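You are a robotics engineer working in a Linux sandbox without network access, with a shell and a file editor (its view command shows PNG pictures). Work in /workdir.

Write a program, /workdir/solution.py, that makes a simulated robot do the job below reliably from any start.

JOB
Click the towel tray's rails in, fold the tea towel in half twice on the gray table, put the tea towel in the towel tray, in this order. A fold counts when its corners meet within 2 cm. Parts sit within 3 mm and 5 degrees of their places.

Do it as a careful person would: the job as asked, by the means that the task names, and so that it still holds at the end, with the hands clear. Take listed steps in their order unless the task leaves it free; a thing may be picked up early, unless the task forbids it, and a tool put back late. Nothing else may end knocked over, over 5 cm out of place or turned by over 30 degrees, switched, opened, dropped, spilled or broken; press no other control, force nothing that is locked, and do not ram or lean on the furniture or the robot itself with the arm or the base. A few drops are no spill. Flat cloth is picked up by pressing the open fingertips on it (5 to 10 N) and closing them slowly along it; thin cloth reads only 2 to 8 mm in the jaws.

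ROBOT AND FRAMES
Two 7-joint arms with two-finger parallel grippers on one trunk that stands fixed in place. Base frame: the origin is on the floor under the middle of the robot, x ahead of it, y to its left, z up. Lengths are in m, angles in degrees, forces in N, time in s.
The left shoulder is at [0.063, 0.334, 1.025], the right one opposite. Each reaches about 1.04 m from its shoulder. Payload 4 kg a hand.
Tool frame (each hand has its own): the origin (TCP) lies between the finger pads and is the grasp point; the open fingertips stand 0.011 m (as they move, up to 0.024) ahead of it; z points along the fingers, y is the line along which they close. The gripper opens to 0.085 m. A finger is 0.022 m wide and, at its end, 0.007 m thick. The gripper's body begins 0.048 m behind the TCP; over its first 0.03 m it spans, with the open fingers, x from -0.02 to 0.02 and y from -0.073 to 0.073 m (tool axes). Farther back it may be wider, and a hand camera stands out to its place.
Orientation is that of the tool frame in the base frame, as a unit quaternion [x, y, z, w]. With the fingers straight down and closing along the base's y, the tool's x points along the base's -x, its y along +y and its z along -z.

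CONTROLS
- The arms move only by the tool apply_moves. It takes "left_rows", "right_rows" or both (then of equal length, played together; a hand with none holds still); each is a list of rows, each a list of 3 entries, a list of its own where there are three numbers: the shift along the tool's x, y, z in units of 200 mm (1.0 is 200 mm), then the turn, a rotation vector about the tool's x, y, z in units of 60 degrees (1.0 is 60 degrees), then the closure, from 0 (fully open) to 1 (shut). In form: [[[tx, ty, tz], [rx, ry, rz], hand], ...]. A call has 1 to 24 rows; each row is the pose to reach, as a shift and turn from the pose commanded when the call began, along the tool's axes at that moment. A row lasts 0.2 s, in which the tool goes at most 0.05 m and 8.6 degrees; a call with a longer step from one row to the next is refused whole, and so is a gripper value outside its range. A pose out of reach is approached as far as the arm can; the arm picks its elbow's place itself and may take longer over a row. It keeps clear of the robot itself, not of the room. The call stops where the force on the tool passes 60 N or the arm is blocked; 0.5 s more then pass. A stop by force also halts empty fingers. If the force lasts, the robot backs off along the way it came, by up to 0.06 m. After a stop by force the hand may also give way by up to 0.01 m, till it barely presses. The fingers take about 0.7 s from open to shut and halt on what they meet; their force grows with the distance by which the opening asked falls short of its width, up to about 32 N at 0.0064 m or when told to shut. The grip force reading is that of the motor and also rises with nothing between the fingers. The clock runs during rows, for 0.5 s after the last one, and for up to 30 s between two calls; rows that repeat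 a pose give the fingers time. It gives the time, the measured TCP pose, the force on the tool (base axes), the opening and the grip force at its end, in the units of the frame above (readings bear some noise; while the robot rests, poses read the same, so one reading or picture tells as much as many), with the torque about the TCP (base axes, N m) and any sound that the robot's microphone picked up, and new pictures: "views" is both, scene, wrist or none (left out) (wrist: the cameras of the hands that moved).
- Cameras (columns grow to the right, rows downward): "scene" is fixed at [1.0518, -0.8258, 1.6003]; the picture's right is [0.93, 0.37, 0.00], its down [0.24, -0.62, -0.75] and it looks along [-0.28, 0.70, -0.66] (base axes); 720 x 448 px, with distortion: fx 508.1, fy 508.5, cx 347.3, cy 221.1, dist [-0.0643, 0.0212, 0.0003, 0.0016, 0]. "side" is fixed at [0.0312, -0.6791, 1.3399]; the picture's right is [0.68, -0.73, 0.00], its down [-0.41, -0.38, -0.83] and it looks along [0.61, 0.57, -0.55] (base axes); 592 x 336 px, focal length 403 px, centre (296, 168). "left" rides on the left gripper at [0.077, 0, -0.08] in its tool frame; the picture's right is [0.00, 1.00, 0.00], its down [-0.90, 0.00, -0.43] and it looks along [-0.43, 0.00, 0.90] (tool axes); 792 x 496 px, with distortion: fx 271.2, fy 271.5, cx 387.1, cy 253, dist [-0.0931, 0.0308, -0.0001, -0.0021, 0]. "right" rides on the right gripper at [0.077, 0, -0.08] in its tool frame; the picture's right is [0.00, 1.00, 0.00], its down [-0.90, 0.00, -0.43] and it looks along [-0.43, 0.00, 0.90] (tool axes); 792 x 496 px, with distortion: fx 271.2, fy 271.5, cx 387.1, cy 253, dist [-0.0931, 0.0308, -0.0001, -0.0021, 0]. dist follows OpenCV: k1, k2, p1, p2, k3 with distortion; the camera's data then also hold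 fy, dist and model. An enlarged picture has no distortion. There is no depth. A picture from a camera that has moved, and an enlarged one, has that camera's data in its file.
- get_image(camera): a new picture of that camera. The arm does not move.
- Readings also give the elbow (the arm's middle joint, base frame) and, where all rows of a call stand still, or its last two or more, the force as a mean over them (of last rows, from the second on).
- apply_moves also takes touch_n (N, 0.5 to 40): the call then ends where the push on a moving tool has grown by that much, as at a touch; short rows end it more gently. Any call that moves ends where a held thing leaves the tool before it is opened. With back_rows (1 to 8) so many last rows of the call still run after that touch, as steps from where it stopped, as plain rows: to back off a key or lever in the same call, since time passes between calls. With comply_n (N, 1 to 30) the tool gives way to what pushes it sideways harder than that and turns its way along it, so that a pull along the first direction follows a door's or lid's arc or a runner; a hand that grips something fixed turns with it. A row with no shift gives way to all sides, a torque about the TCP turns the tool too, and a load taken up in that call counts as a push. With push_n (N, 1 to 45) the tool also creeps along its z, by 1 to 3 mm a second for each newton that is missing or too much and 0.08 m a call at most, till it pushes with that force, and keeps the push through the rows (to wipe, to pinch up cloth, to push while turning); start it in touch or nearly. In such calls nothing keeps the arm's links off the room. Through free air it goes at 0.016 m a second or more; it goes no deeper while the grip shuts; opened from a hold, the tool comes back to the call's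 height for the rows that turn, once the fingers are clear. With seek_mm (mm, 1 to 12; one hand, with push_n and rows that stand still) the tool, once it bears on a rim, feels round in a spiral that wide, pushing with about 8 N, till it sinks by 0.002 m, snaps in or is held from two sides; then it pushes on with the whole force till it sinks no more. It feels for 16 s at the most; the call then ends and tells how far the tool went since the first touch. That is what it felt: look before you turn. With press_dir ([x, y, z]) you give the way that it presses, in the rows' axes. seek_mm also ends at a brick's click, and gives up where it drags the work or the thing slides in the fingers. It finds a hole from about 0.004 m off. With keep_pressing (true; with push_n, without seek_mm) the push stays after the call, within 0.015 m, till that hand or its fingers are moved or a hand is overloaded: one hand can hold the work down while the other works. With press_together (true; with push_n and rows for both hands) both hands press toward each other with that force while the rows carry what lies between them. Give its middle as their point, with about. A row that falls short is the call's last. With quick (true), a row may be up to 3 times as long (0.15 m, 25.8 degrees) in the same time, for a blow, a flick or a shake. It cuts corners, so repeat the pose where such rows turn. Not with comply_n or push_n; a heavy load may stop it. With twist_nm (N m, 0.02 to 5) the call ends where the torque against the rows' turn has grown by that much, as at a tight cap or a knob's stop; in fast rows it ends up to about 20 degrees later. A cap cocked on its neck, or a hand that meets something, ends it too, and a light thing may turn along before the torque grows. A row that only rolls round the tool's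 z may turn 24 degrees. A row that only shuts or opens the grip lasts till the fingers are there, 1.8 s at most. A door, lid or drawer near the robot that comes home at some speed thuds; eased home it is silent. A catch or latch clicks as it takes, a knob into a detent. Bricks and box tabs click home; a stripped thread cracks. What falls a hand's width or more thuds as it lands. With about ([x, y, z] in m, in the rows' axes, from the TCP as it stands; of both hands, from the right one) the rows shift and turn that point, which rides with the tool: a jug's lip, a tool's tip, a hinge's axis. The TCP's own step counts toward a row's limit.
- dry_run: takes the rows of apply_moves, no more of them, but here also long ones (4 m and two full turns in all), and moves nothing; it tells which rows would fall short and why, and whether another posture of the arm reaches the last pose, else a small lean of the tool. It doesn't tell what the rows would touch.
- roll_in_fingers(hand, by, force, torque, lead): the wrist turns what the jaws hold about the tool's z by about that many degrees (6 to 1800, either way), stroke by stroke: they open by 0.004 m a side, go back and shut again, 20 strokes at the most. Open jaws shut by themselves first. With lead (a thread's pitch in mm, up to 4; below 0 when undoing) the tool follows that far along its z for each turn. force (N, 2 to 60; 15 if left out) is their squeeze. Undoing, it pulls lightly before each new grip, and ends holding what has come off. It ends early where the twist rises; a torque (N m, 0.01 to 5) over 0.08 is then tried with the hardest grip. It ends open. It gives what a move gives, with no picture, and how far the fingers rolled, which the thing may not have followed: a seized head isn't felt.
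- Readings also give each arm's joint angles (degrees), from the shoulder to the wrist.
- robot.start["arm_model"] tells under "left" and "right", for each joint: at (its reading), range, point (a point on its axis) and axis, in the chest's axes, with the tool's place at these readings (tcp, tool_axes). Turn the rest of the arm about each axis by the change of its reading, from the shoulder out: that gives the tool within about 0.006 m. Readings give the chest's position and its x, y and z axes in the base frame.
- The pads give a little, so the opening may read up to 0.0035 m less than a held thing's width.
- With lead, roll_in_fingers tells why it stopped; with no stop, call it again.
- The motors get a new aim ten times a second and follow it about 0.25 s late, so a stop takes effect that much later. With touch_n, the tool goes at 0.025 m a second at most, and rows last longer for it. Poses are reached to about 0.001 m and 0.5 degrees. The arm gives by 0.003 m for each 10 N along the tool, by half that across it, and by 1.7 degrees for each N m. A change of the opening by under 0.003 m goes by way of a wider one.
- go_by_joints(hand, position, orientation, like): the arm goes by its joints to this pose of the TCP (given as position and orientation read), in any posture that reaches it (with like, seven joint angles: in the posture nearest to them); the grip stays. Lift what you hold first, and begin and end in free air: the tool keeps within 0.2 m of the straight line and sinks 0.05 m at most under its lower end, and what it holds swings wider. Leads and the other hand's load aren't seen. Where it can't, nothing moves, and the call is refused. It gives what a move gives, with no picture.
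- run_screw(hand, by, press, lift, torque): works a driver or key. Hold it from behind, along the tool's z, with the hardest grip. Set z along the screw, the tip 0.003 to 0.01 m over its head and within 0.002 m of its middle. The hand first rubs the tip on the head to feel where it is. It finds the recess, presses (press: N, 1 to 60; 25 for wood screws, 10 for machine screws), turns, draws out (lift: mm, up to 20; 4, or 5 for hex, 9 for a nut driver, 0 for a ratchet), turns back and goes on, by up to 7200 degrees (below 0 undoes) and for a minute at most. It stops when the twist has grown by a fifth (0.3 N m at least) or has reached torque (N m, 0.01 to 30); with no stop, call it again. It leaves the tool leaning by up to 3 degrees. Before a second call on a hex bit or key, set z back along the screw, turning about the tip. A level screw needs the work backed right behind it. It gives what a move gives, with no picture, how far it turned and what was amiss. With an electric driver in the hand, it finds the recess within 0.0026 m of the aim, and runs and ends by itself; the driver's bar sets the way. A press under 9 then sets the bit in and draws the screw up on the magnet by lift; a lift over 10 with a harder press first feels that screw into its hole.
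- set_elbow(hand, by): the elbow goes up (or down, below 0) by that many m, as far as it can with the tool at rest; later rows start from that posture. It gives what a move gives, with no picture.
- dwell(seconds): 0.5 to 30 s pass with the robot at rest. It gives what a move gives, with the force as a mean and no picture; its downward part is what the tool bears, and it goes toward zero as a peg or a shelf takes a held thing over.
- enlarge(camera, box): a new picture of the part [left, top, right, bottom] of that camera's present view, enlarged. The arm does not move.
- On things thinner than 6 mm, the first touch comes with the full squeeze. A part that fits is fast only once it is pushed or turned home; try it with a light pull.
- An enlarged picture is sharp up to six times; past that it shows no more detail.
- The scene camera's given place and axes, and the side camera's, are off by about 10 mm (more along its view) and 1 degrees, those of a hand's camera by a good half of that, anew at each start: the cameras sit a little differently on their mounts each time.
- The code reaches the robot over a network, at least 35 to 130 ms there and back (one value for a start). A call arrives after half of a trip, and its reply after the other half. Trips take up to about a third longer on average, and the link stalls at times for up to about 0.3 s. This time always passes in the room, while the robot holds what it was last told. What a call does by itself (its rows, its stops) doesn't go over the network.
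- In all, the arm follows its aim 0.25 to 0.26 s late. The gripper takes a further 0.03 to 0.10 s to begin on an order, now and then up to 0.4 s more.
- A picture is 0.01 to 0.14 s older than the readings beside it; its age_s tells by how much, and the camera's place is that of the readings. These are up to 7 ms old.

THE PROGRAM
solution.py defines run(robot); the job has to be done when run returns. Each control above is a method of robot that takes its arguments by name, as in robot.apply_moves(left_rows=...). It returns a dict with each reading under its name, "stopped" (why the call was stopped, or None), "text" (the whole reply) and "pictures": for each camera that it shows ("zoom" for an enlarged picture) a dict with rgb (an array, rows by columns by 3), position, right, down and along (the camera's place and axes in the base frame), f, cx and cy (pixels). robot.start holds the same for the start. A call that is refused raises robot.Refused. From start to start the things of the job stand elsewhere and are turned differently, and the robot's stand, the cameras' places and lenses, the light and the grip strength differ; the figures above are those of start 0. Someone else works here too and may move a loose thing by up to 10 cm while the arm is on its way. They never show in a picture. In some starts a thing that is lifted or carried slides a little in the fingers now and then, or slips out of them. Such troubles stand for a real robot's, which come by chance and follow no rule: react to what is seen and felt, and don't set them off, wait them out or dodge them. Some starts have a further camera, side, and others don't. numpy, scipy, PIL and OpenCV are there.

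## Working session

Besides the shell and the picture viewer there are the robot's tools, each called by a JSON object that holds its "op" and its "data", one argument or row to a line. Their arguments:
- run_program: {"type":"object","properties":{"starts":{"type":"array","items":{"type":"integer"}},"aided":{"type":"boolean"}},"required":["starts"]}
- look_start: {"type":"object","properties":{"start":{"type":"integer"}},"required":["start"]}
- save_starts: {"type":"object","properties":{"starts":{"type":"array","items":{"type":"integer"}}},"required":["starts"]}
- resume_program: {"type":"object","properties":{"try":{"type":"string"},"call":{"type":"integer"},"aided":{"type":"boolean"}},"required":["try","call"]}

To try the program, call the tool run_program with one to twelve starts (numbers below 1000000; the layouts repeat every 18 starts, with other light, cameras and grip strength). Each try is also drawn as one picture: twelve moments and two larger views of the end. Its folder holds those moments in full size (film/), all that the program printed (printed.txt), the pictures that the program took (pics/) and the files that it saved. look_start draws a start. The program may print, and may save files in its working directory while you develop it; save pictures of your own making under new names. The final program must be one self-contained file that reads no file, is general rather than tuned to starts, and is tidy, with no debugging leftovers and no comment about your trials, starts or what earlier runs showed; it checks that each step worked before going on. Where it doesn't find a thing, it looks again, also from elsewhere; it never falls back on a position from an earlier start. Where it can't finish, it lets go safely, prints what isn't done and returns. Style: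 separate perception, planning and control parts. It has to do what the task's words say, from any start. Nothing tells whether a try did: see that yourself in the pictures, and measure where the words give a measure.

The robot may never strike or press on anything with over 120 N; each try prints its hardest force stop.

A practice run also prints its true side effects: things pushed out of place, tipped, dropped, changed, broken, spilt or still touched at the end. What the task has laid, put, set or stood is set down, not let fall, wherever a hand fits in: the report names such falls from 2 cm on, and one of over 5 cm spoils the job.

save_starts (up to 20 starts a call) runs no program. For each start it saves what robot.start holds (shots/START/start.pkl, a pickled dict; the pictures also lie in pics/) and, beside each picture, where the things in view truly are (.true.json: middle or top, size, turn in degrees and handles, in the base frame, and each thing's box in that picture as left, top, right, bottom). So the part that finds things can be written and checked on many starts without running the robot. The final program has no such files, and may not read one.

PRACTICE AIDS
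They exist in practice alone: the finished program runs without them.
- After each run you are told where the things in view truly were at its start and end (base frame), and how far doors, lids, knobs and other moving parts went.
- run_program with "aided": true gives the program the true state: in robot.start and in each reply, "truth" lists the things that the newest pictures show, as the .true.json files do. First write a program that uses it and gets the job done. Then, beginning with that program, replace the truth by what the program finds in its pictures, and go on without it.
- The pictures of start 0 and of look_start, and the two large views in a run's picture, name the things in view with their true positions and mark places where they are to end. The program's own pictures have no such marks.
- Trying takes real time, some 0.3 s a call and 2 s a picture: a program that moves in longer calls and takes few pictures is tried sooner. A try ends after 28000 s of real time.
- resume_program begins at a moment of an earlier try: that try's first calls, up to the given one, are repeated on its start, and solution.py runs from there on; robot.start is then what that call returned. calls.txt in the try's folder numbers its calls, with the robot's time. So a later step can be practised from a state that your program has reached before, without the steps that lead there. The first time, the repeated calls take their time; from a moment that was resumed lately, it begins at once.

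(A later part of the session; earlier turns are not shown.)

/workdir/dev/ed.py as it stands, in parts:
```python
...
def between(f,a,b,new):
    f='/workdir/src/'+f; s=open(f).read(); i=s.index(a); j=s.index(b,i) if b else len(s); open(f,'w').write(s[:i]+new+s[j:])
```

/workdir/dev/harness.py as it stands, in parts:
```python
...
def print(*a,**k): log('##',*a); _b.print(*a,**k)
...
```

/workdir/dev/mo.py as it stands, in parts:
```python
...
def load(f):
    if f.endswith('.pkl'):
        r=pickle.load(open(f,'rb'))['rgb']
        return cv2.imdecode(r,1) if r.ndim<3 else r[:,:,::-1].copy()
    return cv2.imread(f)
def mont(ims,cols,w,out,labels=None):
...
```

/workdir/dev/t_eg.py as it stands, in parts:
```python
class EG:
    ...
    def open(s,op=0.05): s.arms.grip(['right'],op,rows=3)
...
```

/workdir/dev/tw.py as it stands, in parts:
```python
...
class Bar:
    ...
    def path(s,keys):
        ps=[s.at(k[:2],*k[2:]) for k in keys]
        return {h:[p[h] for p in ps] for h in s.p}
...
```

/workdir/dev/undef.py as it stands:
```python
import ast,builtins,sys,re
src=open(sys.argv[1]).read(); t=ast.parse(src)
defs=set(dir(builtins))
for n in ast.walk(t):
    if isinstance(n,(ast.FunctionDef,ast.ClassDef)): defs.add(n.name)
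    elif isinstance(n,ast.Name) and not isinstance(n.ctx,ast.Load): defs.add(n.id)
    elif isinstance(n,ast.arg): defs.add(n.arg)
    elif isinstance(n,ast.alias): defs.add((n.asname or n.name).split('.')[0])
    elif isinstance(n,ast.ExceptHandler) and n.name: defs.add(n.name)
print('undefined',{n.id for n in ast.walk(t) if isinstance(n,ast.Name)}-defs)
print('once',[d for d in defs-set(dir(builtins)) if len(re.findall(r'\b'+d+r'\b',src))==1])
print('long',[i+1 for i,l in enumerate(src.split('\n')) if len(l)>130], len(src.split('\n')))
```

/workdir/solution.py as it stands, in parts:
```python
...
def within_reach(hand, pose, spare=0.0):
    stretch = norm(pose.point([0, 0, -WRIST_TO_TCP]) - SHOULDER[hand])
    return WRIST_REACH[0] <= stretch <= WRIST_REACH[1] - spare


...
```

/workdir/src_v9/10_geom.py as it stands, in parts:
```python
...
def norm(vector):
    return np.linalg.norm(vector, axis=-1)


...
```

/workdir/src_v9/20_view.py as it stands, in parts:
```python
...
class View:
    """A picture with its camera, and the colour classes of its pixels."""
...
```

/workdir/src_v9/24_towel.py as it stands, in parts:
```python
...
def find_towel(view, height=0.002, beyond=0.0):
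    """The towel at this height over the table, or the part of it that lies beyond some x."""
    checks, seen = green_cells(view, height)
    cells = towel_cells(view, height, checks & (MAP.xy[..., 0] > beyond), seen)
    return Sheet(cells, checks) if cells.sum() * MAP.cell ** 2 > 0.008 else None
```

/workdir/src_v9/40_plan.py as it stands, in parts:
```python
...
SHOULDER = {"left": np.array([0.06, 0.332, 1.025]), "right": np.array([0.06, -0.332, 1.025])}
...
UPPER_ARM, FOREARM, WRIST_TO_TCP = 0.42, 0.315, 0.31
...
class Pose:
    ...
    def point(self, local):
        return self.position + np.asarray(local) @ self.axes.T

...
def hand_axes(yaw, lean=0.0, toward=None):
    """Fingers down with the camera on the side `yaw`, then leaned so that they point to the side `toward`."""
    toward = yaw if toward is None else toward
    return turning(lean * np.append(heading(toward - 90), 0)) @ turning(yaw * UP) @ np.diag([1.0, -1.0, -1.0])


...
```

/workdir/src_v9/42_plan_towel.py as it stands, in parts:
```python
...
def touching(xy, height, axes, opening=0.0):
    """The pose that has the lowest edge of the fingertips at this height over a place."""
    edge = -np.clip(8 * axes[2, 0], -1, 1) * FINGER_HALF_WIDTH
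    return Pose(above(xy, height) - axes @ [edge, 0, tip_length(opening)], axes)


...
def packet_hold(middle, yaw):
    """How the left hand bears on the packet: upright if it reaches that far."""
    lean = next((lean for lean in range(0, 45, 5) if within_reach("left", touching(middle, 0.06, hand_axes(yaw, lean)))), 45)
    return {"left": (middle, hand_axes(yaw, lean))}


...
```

View /workdir/v/m.png

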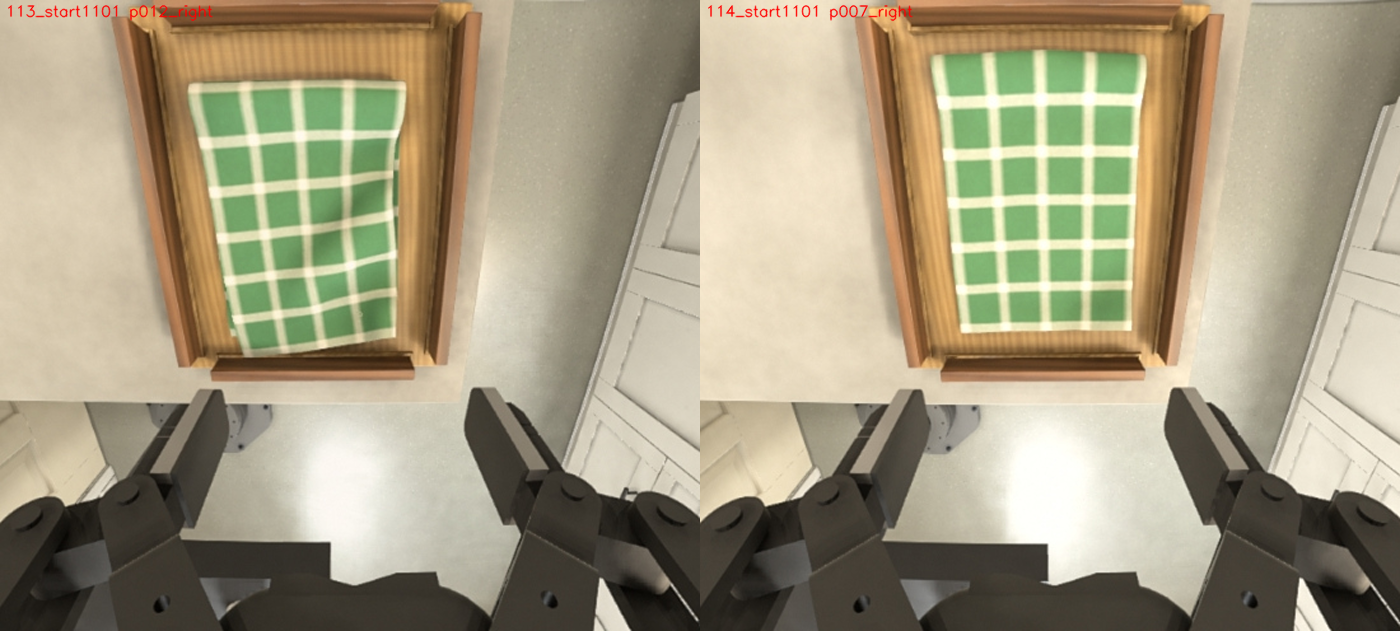

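View /workdir/runs/115_start2000/film.png

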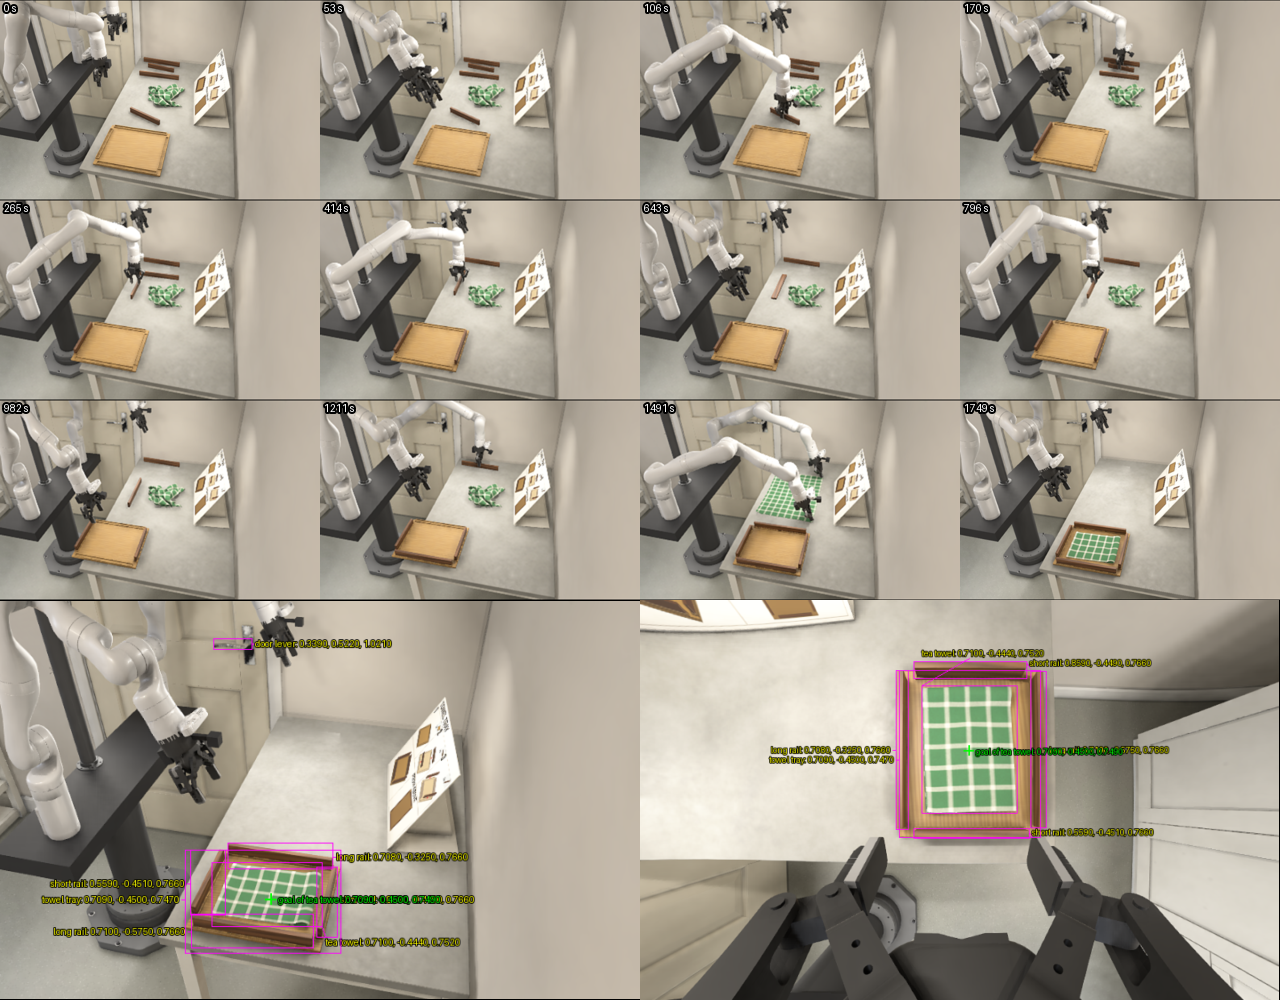

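```bash
cd /workdir && cat > pm <<'EOF'
#!/usr/bin/env python
# pm COLS WIDTH file... : montage of plain pictures
import sys; sys.path.insert(0,'/workdir/dev')
from lib import *
fs=sys.argv[3:]
mo.mont([cv2.imread(f) for f in fs],int(sys.argv[1]),int(sys.argv[2]),'/workdir/v/m.png',[f.split('/')[-3][9:]+' '+f.split('/')[-1][:-4] for f in fs])
EOF
chmod +x pm; ./pm 4 480 $(for r in runs/115_*; do ls $r/pics/*.png | sort -V | tail -1; done); grep -v "s \(apply_moves\|go_by_joints\|get_image\|set_elbow\)$" runs/115_start2007/calls.txt | head; ls runs/115_start2007/pics/*.png | xargs -n1 basename | tr '\n' ' '; cat runs/115_start2007/pics/485_left.json | head -c 600; grep -l "out of reach" runs/1[01]*/log.txt; grep -h "out of reach" runs/109_*/log.txt runs/111_*/log.txt | cut -c1-330
```

```text
000_left.png 000_right.png 000_scene.png 000_side.png 006_scene.png 008_right.png 011_right.png 013_right.png 016_right.png 018_right.png 021_right.png 025_left.png 027_left.png 030_left.png 034_right.png 037_right.png 041_left.png 043_left.png 046_left.png 048_left.png 051_left.png 055_right.png 057_right.png 060_right.png 078_right.png 081_right.png 084_left.png 087_left.png 089_left.png 091_left.png 094_left.png 098_right.png 100_right.png 102_right.png 104_right.png 122_right.png 125_right.png 128_left.png 130_left.png 133_left.png 135_left.png 137_left.png 142_right.png 144_right.png 146_right.png 170_right.png 189_right.png 191_right.png 216_right.png 220_left.png 242_right.png 245_right.png 270_right.png 274_left.png 297_right.png 299_right.png 324_right.png 342_right.png 344_left.png 351_left.png 357_left.png 370_left.png 377_left.png 388_left.png 394_left.png 400_left.png 404_left.png 405_right.png 416_left.png 427_left.png 438_left.png 439_right.png 450_left.png 452_left.png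 461_left.png 485_left.png 496_right.png {"position": [0.6639, -0.1493, 1.0969], "right": [-0.0016, -0.9981, 0.0623], "down": [-0.9987, 0.0047, 0.0495], "along": [-0.0497, -0.0621, -0.9968], "f": 271.2, "cx": 387.1, "cy": 253.0, "fy": 271.5, "dist": [-0.0931, 0.0308, -0.0001, -0.0021, 0], "model": "radial", "age_s": 0.124}runs/101_start1012/log.txt
runs/101_start1014/log.txt
runs/101_start1036/log.txt
runs/101_start1051/log.txt
runs/101_start1058/log.txt
runs/101_start1061/log.txt
runs/101_start1062/log.txt
runs/101_start1074/log.txt
runs/101_start15/log.txt
runs/101_start23/log.txt
runs/101_start26/log.txt
runs/101_start39/log.txt
runs/102_start1061/log.txt
runs/108_start1061/log.txt
runs/109_start1100/log.txt
runs/109_start1101/log.txt
runs/109_start1102/log.txt
runs/109_start1103/log.txt
runs/109_start1104/log.txt
runs/109_start1105/log.txt
runs/109_start1106/log.txt
runs/109_start1107/log.txt
runs/109_start1108/log.txt
runs/109_start1109/log.txt
runs/109_start1115/log.txt
runs/109_start26/log.txt
runs/110_start1109/log.txt
runs/111_start1101/log.txt
runs/111_start1110/log.txt
runs/111_start1111/log.txt
runs/111_start1112/log.txt
runs/111_start1113/log.txt
runs/111_start1114/log.txt
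runs/111_start1116/log.txt
runs/111_start1117/log.txt
runs/111_start1119/log.txt
runs/111_start1122/log.txt
runs/111_start1125/log.txt
runs/111_start1127/log.txt
261 t=501/469 {'by': 0.2} L [0.6026,-0.1541,0.8221] F[-0.9,0.2,0.6] g0.0 J[38,58,-7,55,6,51,0] ['left hand out of reach, approached as far as the arm can: row 1']
296 t=590/613 {'by': 0.2} L [0.6965,0.248,0.8188] F[-0.4,-0.2,0.3] g0.045 J[3,57,-9,55,8,67,78] ['left hand out of reach, approached as far as the arm can: row 1']
307 t=626/710 {'by': 0.2} L [0.7163,0.2405,0.8284] F[0.5,0.1,0.8] g0.0279 J[4,60,-8,48,8,72,78] ['left hand out of reach, approached as far as the arm can: row 1']
316 t=648/766 {'by': 0.2} L [0.8503,-0.0655,0.8095] F[0.3,0.9,0.3] g0.0001 J[22,75,-14,29,13,42,0] ['left hand out of reach, approached as far as the arm can: row 1']
278 t=508/453 {'by': 0.2} L [0.6167,0.0135,0.8481] F[0.1,0.9,0.1] g0.0341 J[1,53,-15,79,-44,48,20] ['left hand out of reach, approached as far as the arm can: row 1']
22 t=50/38 {'by': 0.2} L [0.6611,-0.2031,0.9011] F[0.4,0.0,0.5] g0.0849 J[35,64,-5,30,-8,64,46] ['left hand out of reach, approached as far as the arm can: row 1']
263 t=489/435 {'by': 0.2} L [0.5955,-0.0967,0.821] F[0.1,0.2,0.0] g0.0002 J[29,54,-12,65,2,47,30] ['left hand out of reach, approached as far as the arm can: row 1']
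267 t=496/448 {'by': 0.2} L [0.5416,-0.1471,0.8141] F[0.1,-0.5,-0.5] g0.0002 J[36,53,-10,68,2,44,23] ['left hand out of reach, approached as far as the arm can: row 1']
293 t=565/563 {'by': 0.2} L [0.6977,0.3038,0.819] F[-0.2,-0.3,1.2] g0.0454 J[0,57,-6,56,5,66,84] ['left hand out of reach, approached as far as the arm can: row 1']
312 t=622/711 {'by': 0.2} L [0.8484,0.0383,0.8101] F[1.0,-0.6,0.4] g0.0001 J[12,66,-15,48,10,31,8] ['left hand out of reach, approached as far as the arm can: row 1']
22 t=52/39 {'by': 0.2} L [0.6584,-0.2001,0.8988] F[-0.2,-0.4,-0.9] g0.0852 J[34,61,-7,39,-8,56,47] ['left hand out of reach, approached as far as the arm can: row 1']
467 t=926/1001 {'by': 0.2} L [0.8511,0.0383,0.81] F[0.1,-0.3,0.5] g0.0 J[13,67,-11,46,3,33,12] ['left hand out of reach, approached as far as the arm can: row 1']
22 t=50/41 {'by': 0.2} L [0.6623,-0.2061,0.9002] F[0.1,-0.3,0.3] g0.085 J[34,64,-6,30,-8,63,46] ['left hand out of reach, approached as far as the arm can: row 1']
254 t=474/407 {'by': 0.2} L [0.5316,0.3139,0.8153] F[0.4,0.0,1.1] g0.0 J[-20,34,-12,122,-69,13,113] ['left hand out of reach, approached as far as the arm can: row 1']
294 t=580/615 {'by': 0.2} L [0.8495,0.037,0.8092] F[1.1,0.1,0.8] g0.0 J[15,66,-6,48,-4,31,16] ['left hand out of reach, approached as far as the arm can: row 1']
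320 t=666/759 {'by': 0.2} L [0.8528,-0.0602,0.8109] F[0.9,-0.5,-1.2] g0.0001 J[23,74,-8,30,6,41,3] ['left hand out of reach, approached as far as the arm can: row 1']
29 t=59/48 {'by': 0.2} L [0.6488,-0.2824,0.8985] F[0.4,-0.3,0.2] g0.0854 J[40,66,-4,29,-10,55,43] ['left hand out of reach, approached as far as the arm can: row 1']
286 t=532/503 {'by': 0.2} L [0.6353,0.0115,0.8272] F[-0.2,0.0,-0.7] g0.0 J[15,50,-13,77,-7,38,49] ['left hand out of reach, approached as far as the arm can: row 1']
294 t=556/566 {'by': 0.2} L [0.646,0.1104,0.8134] F[0.3,0.6,0.9] g0.0 J[10,52,0,73,-27,52,91] ['left hand out of reach, approached as far as the arm can: row 1']
268 t=532/569 {'by': 0.2} L [0.6969,0.2462,0.819] F[0.1,0.7,0.2] g0.0452 J[4,57,-6,55,6,67,79] ['left hand out of reach, approached as far as the arm can: row 1']
279 t=566/663 {'by': 0.2} L [0.7167,0.243,0.8297] F[0.5,-0.1,0.2] g0.0274 J[4,60,-8,47,7,73,78] ['left hand out of reach, approached as far as the arm can: row 1']
288 t=589/723 {'by': 0.2} L [0.8483,-0.0637,0.8095] F[-0.1,-0.4,0.3] g0.0001 J[21,74,-15,31,13,41,1] ['left hand out of reach, approached as far as the arm can: row 1']
295 t=606/740  L [0.6774,-0.0566,0.8235] F[-0.4,0.7,0.6] g0.0804 J[32,80,9,1,-9,97,12] ['left hand out of reach, approached as far as the arm can: row 11 (row 11: joint 4 at its end (1 is at the shoulder); short by 0.012 m and 0.0 degrees)']
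## Towel: a pose was out of reach; looking again.
299 t=617/748  L [0.6761,-0.0593,0.822] F[0.0,0.4,-0.2] g0.0806 J[32,80,12,1,-12,97,12] ['left hand out of reach, approached as far as the arm can: row 10 (row 10: joint 4 at its end (1 is at the shoulder); short by 0.009 m and 0.0 degrees)']
## Towel: a pose was out of reach; looking again.
303 t=628/757  L [0.6756,-0.0592,0.8223] F[-1.6,-0.1,0.9] g0.0801 J[32,80,11,1,-11,97,12] ['left hand out of reach, approached as far as the arm can: row 10 (row 10: joint 4 at its end (1 is at the shoulder); short by 0.012 m and 0.0 degrees)']
## Towel: a pose was out of reach; looking again.
308 t=641/768 {'by': 0.2} L [0.6771,-0.0617,0.8154] F[0.3,0.7,0.6] g0.0805 J[32,81,12,2,-12,96,12] ['left hand out of reach, approached as far as the arm can: row 1']
22 t=51/40 {'by': 0.2} L [0.6595,-0.2066,0.8984] F[-0.4,-0.1,0.7] g0.0854 J[35,64,-6,30,-7,64,46] ['left hand out of reach, approached as far as the arm can: row 1']
151 t=279/227 {'by': 0.2} L [0.5726,0.1248,0.8061] F[0.4,-0.2,0.3] g0.0558 J[11,48,-18,81,17,52,52] ['left hand out of reach, approached as far as the arm can: row 1']
189 t=342/281 {'by': 0.2} L [0.571,0.1237,0.8093] F[0.1,0.7,-0.3] g0.056 J[17,47,-7,81,7,51,60] ['left hand out of reach, approached as far as the arm can: row 1']
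199 t=359/296 {'by': 0.2} L [0.5752,-0.0755,0.7881] F[0.2,1.0,-0.6] g0.0338 J[15,57,-7,84,-63,40,32] ['left hand out of reach, approached as far as the arm can: row 1']
443 t=858/994 {'by': 0.2} L [0.8466,0.0373,0.8113] F[-0.2,-0.8,-0.3] g0.0001 J[13,66,-12,49,4,31,12] ['left hand out of reach, approached as far as the arm can: row 1']
266 t=526/520 {'by': 0.2} L [0.697,0.2466,0.8185] F[0.1,0.1,0.3] g0.0452 J[4,57,-6,55,6,66,79] ['left hand out of reach, approached as far as the arm can: row 1']
277 t=552/589 {'by': 0.2} L [0.7158,0.2445,0.8286] F[-0.1,-0.2,-0.4] g0.0273 J[4,60,-8,47,7,72,79] ['left hand out of reach, approached as far as the arm can: row 1']
286 t=574/640 {'by': 0.2} L [0.8492,-0.0624,0.8096] F[0.7,0.1,0.2] g0.0 J[22,73,-14,31,14,40,0] ['left hand out of reach, approached as far as the arm can: row 1']
293 t=591/657  L [0.6771,-0.0588,0.82] F[-0.9,0.1,-0.7] g0.0803 J[32,80,12,2,-12,96,11] ['left hand out of reach, approached as far as the arm can: row 10 (row 10: joint 4 at its end (1 is at the shoulder); short by 0.007 m and 0.0 degrees)']
## Towel: a pose was out of reach; looking again.
298 t=604/669 {'by': 0.2} L [0.6799,-0.0578,0.8154] F[0.1,-0.3,1.1] g0.0803 J[32,80,20,2,-20,96,12] ['left hand out of reach, approached as far as the arm can: row 1']
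307 t=629/731  L [0.7676,0.1575,0.8253] F[0.4,0.3,-0.1] g0.0449 J[14,80,22,2,-21,97,112] | R [0.58,-0.1209,0.8193] F[-0.4,0.3,-0.2] g0.0453 J[34,47,23,80,-20,56,47] ['left hand out of reach, approached as far as the arm can: row 18 (row 18: joint 4 at its end (1 is at the shoulder); short by 0.012 m and 0.0 degrees)']
## Towel: a pose was out of reach; looking again.
350 t=757/950 {'by': 0.2} L [0.7067,-0.193,0.8223] F[-0.2,-1.0,0.3] g0.0 J[32,60,-8,74,3,-5,5] ['left hand out of reach, approached as far as the arm can: row 1']
427 t=978/1352 {'by': 0.2} L [0.6959,0.2439,0.819] F[0.3,-0.2,-0.3] g0.0447 J[4,57,-8,55,7,67,77] ['left hand out of reach, approached as far as the arm can: row 1']
438 t=1008/1421 {'by': 0.2} L [0.7161,0.2422,0.8286] F[-0.3,-0.4,0.2] g0.028 J[4,60,-8,47,7,72,78] ['left hand out of reach, approached as far as the arm can: row 1']
447 t=1030/1464 {'by': 0.2} L [0.8487,-0.0641,0.8075] F[0.4,-0.8,0.7] g0.0003 J[22,74,-14,32,14,39,0] ['left hand out of reach, approached as far as the arm can: row 1']
450 t=1036/1468 {'by': 0.2} L [0.6522,0.006,1.0111] F[0.7,0.3,0.4] g0.0852 J[24,51,-15,34,12,88,57] ['left hand out of reach, approached as far as the arm can: row 1']
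22 t=51/39 {'by': 0.2} L [0.6608,-0.2056,0.9001] F[0.7,-0.3,-0.3] g0.0852 J[35,64,-5,29,-9,64,46] ['left hand out of reach, approached as far as the arm can: row 1']
98 t=187/153 {'by': 0.2} L [0.6071,0.0601,0.8567] F[-0.1,-0.9,-0.7] g0.0119 J[22,50,-9,63,7,65,44] ['left hand out of reach, approached as far as the arm can: row 1']
197 t=362/289 {'by': 0.2} L [0.5899,0.1205,0.859] F[-0.7,0.1,-2.0] g0.012 J[15,45,-10,74,8,60,62] ['left hand out of reach, approached as far as the arm can: row 1']
264 t=492/429 {'by': 0.2} L [0.6039,-0.1047,0.8251] F[0.5,-0.5,0.6] g0.0002 J[34,53,-8,65,7,45,0] ['left hand out of reach, approached as far as the arm can: row 1']
305 t=594/588 {'by': 0.2} L [0.6969,0.3016,0.8206] F[-0.4,0.3,0.0] g0.0451 J[0,56,-7,57,6,66,83] ['left hand out of reach, approached as far as the arm can: row 1']
316 t=623/672 {'by': 0.2} L [0.7151,0.3002,0.8285] F[0.6,-0.1,0.0] g0.0281 J[0,59,-8,50,8,71,83] ['left hand out of reach, approached as far as the arm can: row 1']
325 t=646/729 {'by': 0.2} L [0.8493,0.0382,0.8103] F[0.4,-0.4,0.6] g0.0 J[11,67,-16,48,10,32,9] ['left hand out of reach, approached as far as the arm can: row 1']
299 t=586/594 {'by': 0.2} L [0.7033,0.2454,0.8196] F[0.5,0.5,0.1] g0.0449 J[4,58,-8,53,8,68,78] ['left hand out of reach, approached as far as the arm can: row 1']
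310 t=618/683 {'by': 0.2} L [0.7171,0.2421,0.8288] F[-0.9,-0.2,-0.1] g0.0279 J[4,60,-8,47,8,72,78] ['left hand out of reach, approached as far as the arm can: row 1']
319 t=641/740 {'by': 0.2} L [0.8513,-0.0608,0.8104] F[-0.7,0.3,0.3] g0.0 J[22,74,-14,28,13,43,1] ['left hand out of reach, approached as far as the arm can: row 1']
22 t=52/51 {'by': 0.2} L [0.6427,-0.2761,0.8978] F[0.0,-0.8,-0.6] g0.0851 J[40,64,-5,34,-10,52,44] ['left hand out of reach, approached as far as the arm can: row 1']
436 t=864/1512 {'by': 0.2} L [0.8497,-0.0625,0.8097] F[0.2,-0.3,0.1] g0.0002 J[25,73,-1,31,-2,40,6] ['left hand out of reach, approached as far as the arm can: row 1']
22 t=51/52 {'by': 0.2} L [0.6555,-0.2453,0.9008] F[-0.4,0.3,0.3] g0.0851 J[37,65,-5,30,-9,59,44] ['left hand out of reach, approached as far as the arm can: row 1']
325 t=662/1228 {'by': 0.2} L [0.8499,-0.0129,0.8098] F[0.3,-0.3,0.9] g0.0001 J[17,70,-13,40,9,36,6] ['left hand out of reach, approached as far as the arm can: row 1']
22 t=50/54 {'by': 0.2} L [0.6644,-0.203,0.9018] F[0.6,-1.1,-1.6] g0.0853 J[35,64,-5,30,-8,64,46] ['left hand out of reach, approached as far as the arm can: row 1']
309 t=633/1207 {'by': 0.2} L [0.8497,0.0376,0.8107] F[-0.2,-0.2,-0.1] g0.0 J[10,67,-19,49,14,31,6] ['left hand out of reach, approached as far as the arm can: row 1']
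22 t=53/55 {'by': 0.2} L [0.6634,-0.2042,0.9031] F[0.5,-0.2,0.4] g0.0854 J[34,64,-6,29,-8,64,46] ['left hand out of reach, approached as far as the arm can: row 1']
261 t=504/734 {'by': 0.2} L [0.5848,-0.0889,0.823] F[1.5,0.0,0.6] g0.0002 J[28,52,-12,69,2,45,30] ['left hand out of reach, approached as far as the arm can: row 1']
265 t=511/769 {'by': 0.2} L [0.5406,-0.1466,0.8133] F[0.1,-0.7,-0.3] g0.0002 J[36,53,-10,69,2,43,23] ['left hand out of reach, approached as far as the arm can: row 1']
307 t=624/1140 {'by': 0.2} L [0.7147,0.3008,0.829] F[0.7,0.0,0.8] g0.0281 J[0,59,-8,50,7,70,84] ['left hand out of reach, approached as far as the arm can: row 1']
317 t=651/1215 {'by': 0.2} L [0.8496,0.039,0.8098] F[0.2,0.0,0.5] g0.0002 J[15,65,-5,49,-5,30,17] ['left hand out of reach, approached as far as the arm can: row 1']
22 t=51/51 {'by': 0.2} L [0.6554,-0.2457,0.9001] F[0.2,-0.2,-0.3] g0.0852 J[37,65,-6,30,-9,58,44] ['left hand out of reach, approached as far as the arm can: row 1']
183 t=328/350 {'by': 0.2} L [0.6145,0.0134,0.8469] F[-0.1,-0.5,-0.7] g0.034 J[1,53,-15,80,-45,47,21] ['left hand out of reach, approached as far as the arm can: row 1']
246 t=438/489 {'by': 0.2} L [0.5918,0.1202,0.858] F[0.6,-0.4,0.0] g0.0118 J[15,45,-11,74,9,60,61] ['left hand out of reach, approached as far as the arm can: row 1']
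314 t=583/805 {'by': 0.2} L [0.6994,0.2585,0.821] F[0.5,0.3,-0.5] g0.0452 J[2,57,-8,55,8,67,79] ['left hand out of reach, approached as far as the arm can: row 1']
325 t=616/978 {'by': 0.2} L [0.7143,0.2531,0.8288] F[0.1,0.5,-0.5] g0.0277 J[3,60,-10,48,9,72,78] ['left hand out of reach, approached as far as the arm can: row 1']
335 t=642/1084 {'by': 0.2} L [0.8501,-0.0132,0.8102] F[-0.4,0.8,0.2] g0.0 J[15,70,-18,41,15,35,3] ['left hand out of reach, approached as far as the arm can: row 1']
22 t=51/54 {'by': 0.2} L [0.6591,-0.1998,0.899] F[-0.8,0.4,0.6] g0.0852 J[33,61,-8,38,-7,57,47] ['left hand out of reach, approached as far as the arm can: row 1']
220 t=406/430 {'by': 0.2} L [0.6166,-0.1076,0.8444] F[-1.5,1.0,-1.1] g0.0339 J[13,57,-15,71,-43,43,9] ['left hand out of reach, approached as far as the arm can: row 1']
350 t=654/898 {'by': 0.2} L [0.59,-0.0894,0.821] F[-0.3,-0.9,-0.3] g0.0001 J[34,52,0,67,-11,47,38] ['left hand out of reach, approached as far as the arm can: row 1']
410 t=813/1307 {'by': 0.2} L [0.8495,0.0387,0.8099] F[-0.2,0.5,-0.7] g0.0002 J[14,66,-9,48,0,31,13] ['left hand out of reach, approached as far as the arm can: row 1']
22 t=52/57 {'by': 0.2} L [0.6648,-0.204,0.9025] F[1.0,0.4,-0.4] g0.0852 J[35,64,-5,29,-8,65,46] ['left hand out of reach, approached as far as the arm can: row 1']
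197 t=369/395 {'by': 0.2} L [0.5891,0.1174,0.858] F[0.3,0.6,-0.7] g0.0118 J[17,45,-9,75,7,60,62] ['left hand out of reach, approached as far as the arm can: row 1']
339 t=705/1343 {'by': 0.2} L [0.8495,0.0377,0.8094] F[0.3,-0.1,-0.3] g0.0001 J[11,67,-17,48,13,32,7] ['left hand out of reach, approached as far as the arm can: row 1']
159 t=286/316 {'by': 0.2} L [0.5915,0.119,0.8558] F[0.0,0.0,-0.8] g0.0117 J[22,45,1,74,0,59,68] ['left hand out of reach, approached as far as the arm can: row 1']
422 t=762/1039 {'by': 0.2} L [0.552,-0.2051,0.8232] F[-0.4,-0.2,-0.1] g0.0 J[44,58,-7,56,8,50,-3] ['left hand out of reach, approached as far as the arm can: row 1']
426 t=768/1058 {'by': 0.2} L [0.5401,-0.2104,0.8127] F[-0.1,0.3,1.5] g0.0 J[45,58,-7,58,8,48,-5] ['left hand out of reach, approached as far as the arm can: row 1']
464 t=864/1245 {'by': 0.2} L [0.6969,0.2458,0.8192] F[0.4,-0.1,0.8] g0.0449 J[4,57,-8,55,8,67,78] ['left hand out of reach, approached as far as the arm can: row 1']
475 t=893/1325 {'by': 0.2} L [0.7144,0.2448,0.8283] F[0.2,0.0,-0.9] g0.0278 J[4,60,-9,48,8,72,78] ['left hand out of reach, approached as far as the arm can: row 1']
485 t=918/1382 {'by': 0.2} L [0.8496,-0.0636,0.8091] F[-0.4,0.2,0.0] g0.0 J[23,73,-8,31,6,40,3] ['left hand out of reach, approached as far as the arm can: row 1']
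311 t=619/1113 {'by': 0.2} L [0.7167,0.2403,0.8295] F[-0.6,-0.2,0.6] g0.0276 J[5,60,-6,47,5,72,79] ['left hand out of reach, approached as far as the arm can: row 1']
321 t=645/1191 {'by': 0.2} L [0.8483,-0.064,0.81] F[-0.1,-0.2,-1.1] g0.0001 J[25,72,1,32,-5,39,6] ['left hand out of reach, approached as far as the arm can: row 1']
22 t=52/53 {'by': 0.2} L [0.659,-0.2013,0.9011] F[-0.1,0.2,-0.2] g0.0851 J[33,61,-8,38,-7,57,47] ['left hand out of reach, approached as far as the arm can: row 1']
182 t=342/364 {'by': 0.2} L [0.5606,0.0819,0.859] F[-0.2,-0.2,-0.7] g0.0121 J[19,44,-11,77,9,59,57] ['left hand out of reach, approached as far as the arm can: row 1']
293 t=546/689 {'by': 0.2} L [0.6161,0.0132,0.8485] F[1.0,-0.3,-0.2] g0.0337 J[6,52,-5,80,-53,52,25] ['left hand out of reach, approached as far as the arm can: row 1']
417 t=826/1303 {'by': 0.2} L [0.7145,0.3013,0.8279] F[-0.6,0.4,-0.1] g0.0276 J[0,59,-7,50,6,71,84] ['left hand out of reach, approached as far as the arm can: row 1']
427 t=854/1364 {'by': 0.2} L [0.8492,0.0372,0.8103] F[0.2,-0.2,-0.6] g0.0 J[16,65,-1,49,-11,31,21] ['left hand out of reach, approached as far as the arm can: row 1']
243 t=468/675 {'by': 0.2} L [0.5459,-0.2064,0.8271] F[-0.1,-0.5,0.2] g0.0002 J[43,54,-8,67,11,37,-6] ['left hand out of reach, approached as far as the arm can: row 1']
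247 t=474/702 {'by': 0.2} L [0.5385,-0.2052,0.8118] F[0.0,0.4,0.3] g0.0002 J[44,54,-7,69,11,35,-7] ['left hand out of reach, approached as far as the arm can: row 1']
279 t=555/946 {'by': 0.2} L [0.6972,0.2422,0.8203] F[-0.2,-0.5,0.6] g0.0452 J[3,57,-10,55,10,67,76] ['left hand out of reach, approached as far as the arm can: row 1']
290 t=590/1094 {'by': 0.2} L [0.7155,0.244,0.8287] F[0.6,0.3,0.5] g0.0276 J[3,60,-11,48,10,71,77] ['left hand out of reach, approached as far as the arm can: row 1']
300 t=615/1171 {'by': 0.2} L [0.8498,-0.0621,0.8091] F[-0.4,-0.4,0.7] g0.0001 J[22,74,-13,31,12,40,1] ['left hand out of reach, approached as far as the arm can: row 1']
240 t=448/588 {'by': 0.2} L [0.5513,-0.1819,0.8234] F[-0.7,-0.4,-0.5] g0.0 J[41,56,-10,61,10,47,-4] ['left hand out of reach, approached as far as the arm can: row 1']
244 t=454/630 {'by': 0.2} L [0.5391,-0.2071,0.8123] F[1.0,0.5,0.8] g0.0 J[44,58,-9,58,10,48,-6] ['left hand out of reach, approached as far as the arm can: row 1']
276 t=536/906 {'by': 0.2} L [0.6961,0.2452,0.819] F[1.2,1.2,-0.1] g0.0452 J[3,57,-10,55,9,67,77] ['left hand out of reach, approached as far as the arm can: row 1']
287 t=561/1040 {'by': 0.2} L [0.715,0.2434,0.828] F[-0.2,0.5,1.0] g0.0275 J[3,60,-10,48,10,72,77] ['left hand out of reach, approached as far as the arm can: row 1']
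297 t=586/1120 {'by': 0.2} L [0.8494,-0.0632,0.8101] F[0.9,-0.4,-0.2] g0.0 J[23,73,-8,32,6,40,3] ['left hand out of reach, approached as far as the arm can: row 1']
```

View /workdir/v/m.png

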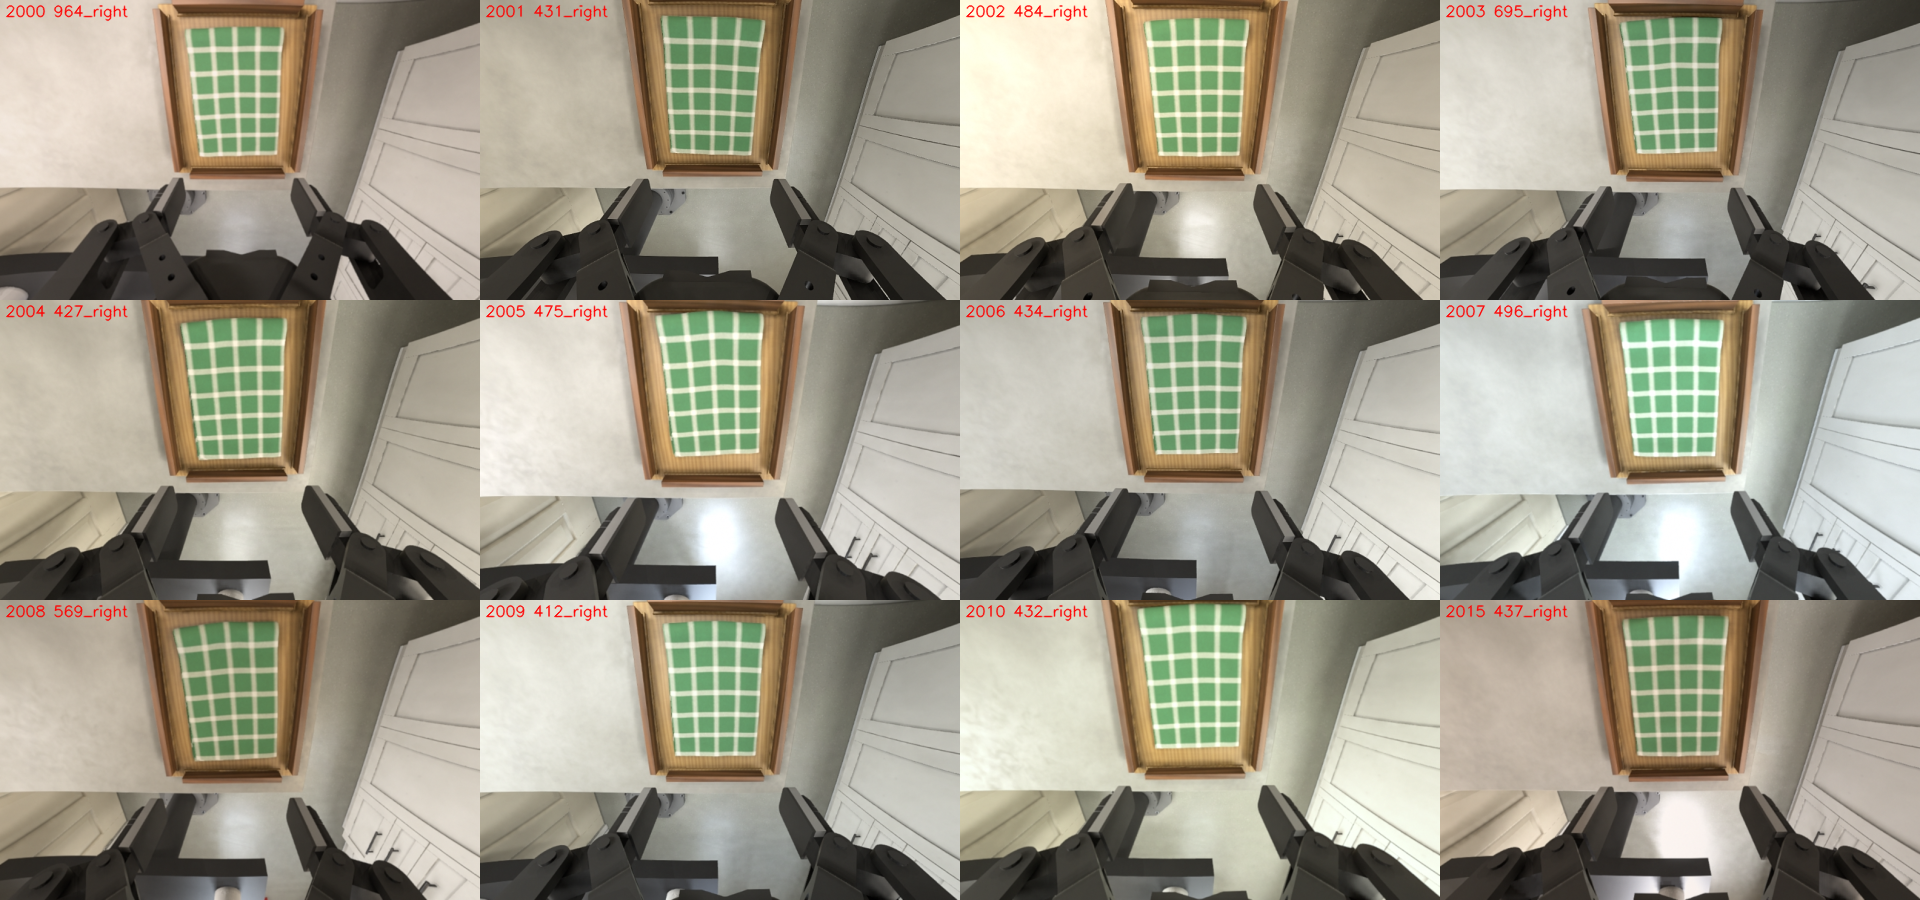

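```bash
cd /workdir && python3 - <<'EOF'
import sys,json; sys.path.insert(0,'/workdir/dev')
from lib import *
def V(f):
    p=json.load(open(f+'.json')); p['rgb']=cv2.imread(f+'.png')[:,:,::-1]; return View(p,0.085)
for n in (427,450,452,461):
    s=find_towel(V(f'runs/115_start2007/pics/{n}_left')); print(n,s.middle.round(3),round(s.yaw,1), norm(touching(s.middle,0.062,hand_axes(0),0.08).point([0,0,-WRIST_TO_TCP])-SHOULDER['left']).round(3))
EOF
tail -52 runs/115_start2007/calls.txt | head -18 | tr '\n' ';'; echo; for r in 2002 2005 2000; do ls runs/115_start$r/pics/*.png | xargs -n1 basename | sed 's/.png//;s/_right/R/;s/_left/L/' | tr '\n' ' '; echo; done
```

```text
427 [ 0.71  -0.068] -1.4 0.77
450 [ 0.656 -0.048] 1.4 0.714
452 [ 0.655 -0.048] 0.1 0.713
461 [0.622 0.087] 0.6 0.621
394 805.5 s go_by_joints;395 811.8 s go_by_joints;396 818.5 s go_by_joints;397 824.5 s go_by_joints;398 828.4 s apply_moves;399 828.4 s get_image;400 831.0 s apply_moves;401 831.1 s get_image;402 833.3 s apply_moves;403 834.9 s apply_moves;404 836.3 s apply_moves;405 841.7 s apply_moves;406 842.5 s apply_moves;407 843.6 s apply_moves;408 844.6 s apply_moves;409 847.2 s apply_moves;410 847.3 s get_image;411 850.8 s apply_moves;
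000L 000R 000_scene 000_side 006_scene 008R 011R 013R 016R 018R 021R 025L 027L 031L 035R 038R 042L 044L 047L 049L 052L 056R 058R 061R 088R 109L 135R 138R 170R 173R 175R 179L 181L 183L 185L 187L 191R 193R 195R 219R 222L 246R 249R 273R 278L 300R 302R 325R 343R 346L 352L 359L 365L 371L 382L 389L 395L 398L 399R 409L 420L 431L 432R 443L 450L 473L 484R 
000L 000R 000_scene 000_side 006_scene 008R 011R 013R 016R 018R 021R 025L 027L 030L 034R 037R 041L 043L 046L 048L 051L 055R 057R 060R 087R 109L 133R 136R 169R 171R 175L 177L 179L 181L 183L 187R 189R 191R 216R 219L 242R 244R 268R 271L 294R 297R 319R 338R 340L 347L 353L 359L 366L 377L 383L 386L 387R 397L 408L 418L 419R 430L 432L 441L 464L 475R 
000L 000R 000_scene 000_side 006_scene 008R 011R 013R 016R 018R 021R 025L 027L 030L 034R 037R 041L 043L 046L 048L 050L 054R 056R 059R 086R 108L 132R 135R 152R 154R 158L 160L 162L 164L 166L 170R 172R 174R 191R 193R 196L 198L 201L 203L 205L 209R 212R 214R 238R 241L 264R 266R 282R 284R 288L 290L 292L 294L 296L 298L 300L 302L 305L 341R 343R 345R 348R 350R 354L 356L 358L 360L 362L 366R 368R 370R 402R 409R 411R 414L 416L 418L 420L 422L 424L 426L 428L 431L 466R 468R 470R 499R 506R 508R 511L 514L 516L 518L 520L 523R 525R 527R 529R 563R 565R 567R 596R 602R 604R 607L 609L 611L 613L 615L 617L 619L 621L 623L 659R 661R 663R 683R 686L 703R 705R 708L 710L 712L 714L 716L 719R 722L 739R 741R 744L 746L 748L 750L 752L 756R 759L 781R 783R 806R 825R 827L 833L 839L 846L 852L 858L 868L 875L 878L 879R 889L 899L 909L 910R 920L 922L 932L 954L 964R 
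```

```bash
cd /workdir && PYTHONPATH=dev python3 - <<'EOF'
from ed import *
between('42_plan_towel.py','def packet_hold','def jaws_at_corners','''def packet_hold(middle, yaw):
    """How the left hand bears on the packet: as upright as its reach allows."""
    for lean in range(0, 50, 5):
        axes = hand_axes(yaw, lean)
        if within_reach("left", touching(middle, 0.06, axes), 0.015):
            break
    return {"left": (middle, axes)}


''')
EOF
cat src/*.py > solution.py; python3 dev/undef.py solution.py; python3 -c "
from solution import *
for m in ((0.656,-0.048),(0.64,0.03),(0.72,-0.1)): print(np.degrees(np.arcsin(packet_hold(np.array(m),0)['left'][1][0,2])))"; diff dev/final_v9.py solution.py; grep -n -i "start[0-9 ]\|trial\|truth\|open(\|pickle\|debug" solution.py | grep -v "start [=+-]\|start in\|start to\|start)" | head
```

```text
undefined set()
once []
long [] 2248
5.000000000000001
0.0
25.0
1168,1170c1168,1173
<     """How the left hand bears on the packet: upright if it reaches that far."""
<     lean = next((lean for lean in range(0, 45, 5) if within_reach("left", touching(middle, 0.06, hand_axes(yaw, lean)))), 45)
<     return {"left": (middle, hand_axes(yaw, lean))}
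---
>     """How the left hand bears on the packet: as upright as its reach allows."""
>     for lean in range(0, 50, 5):
>         axes = hand_axes(yaw, lean)
>         if within_reach("left", touching(middle, 0.06, axes), 0.015):
>             break
>     return {"left": (middle, axes)}
2115:    def _drop_open(self, sheet, end):
2127:                self._drop_open(sheet, tried[-1])
```

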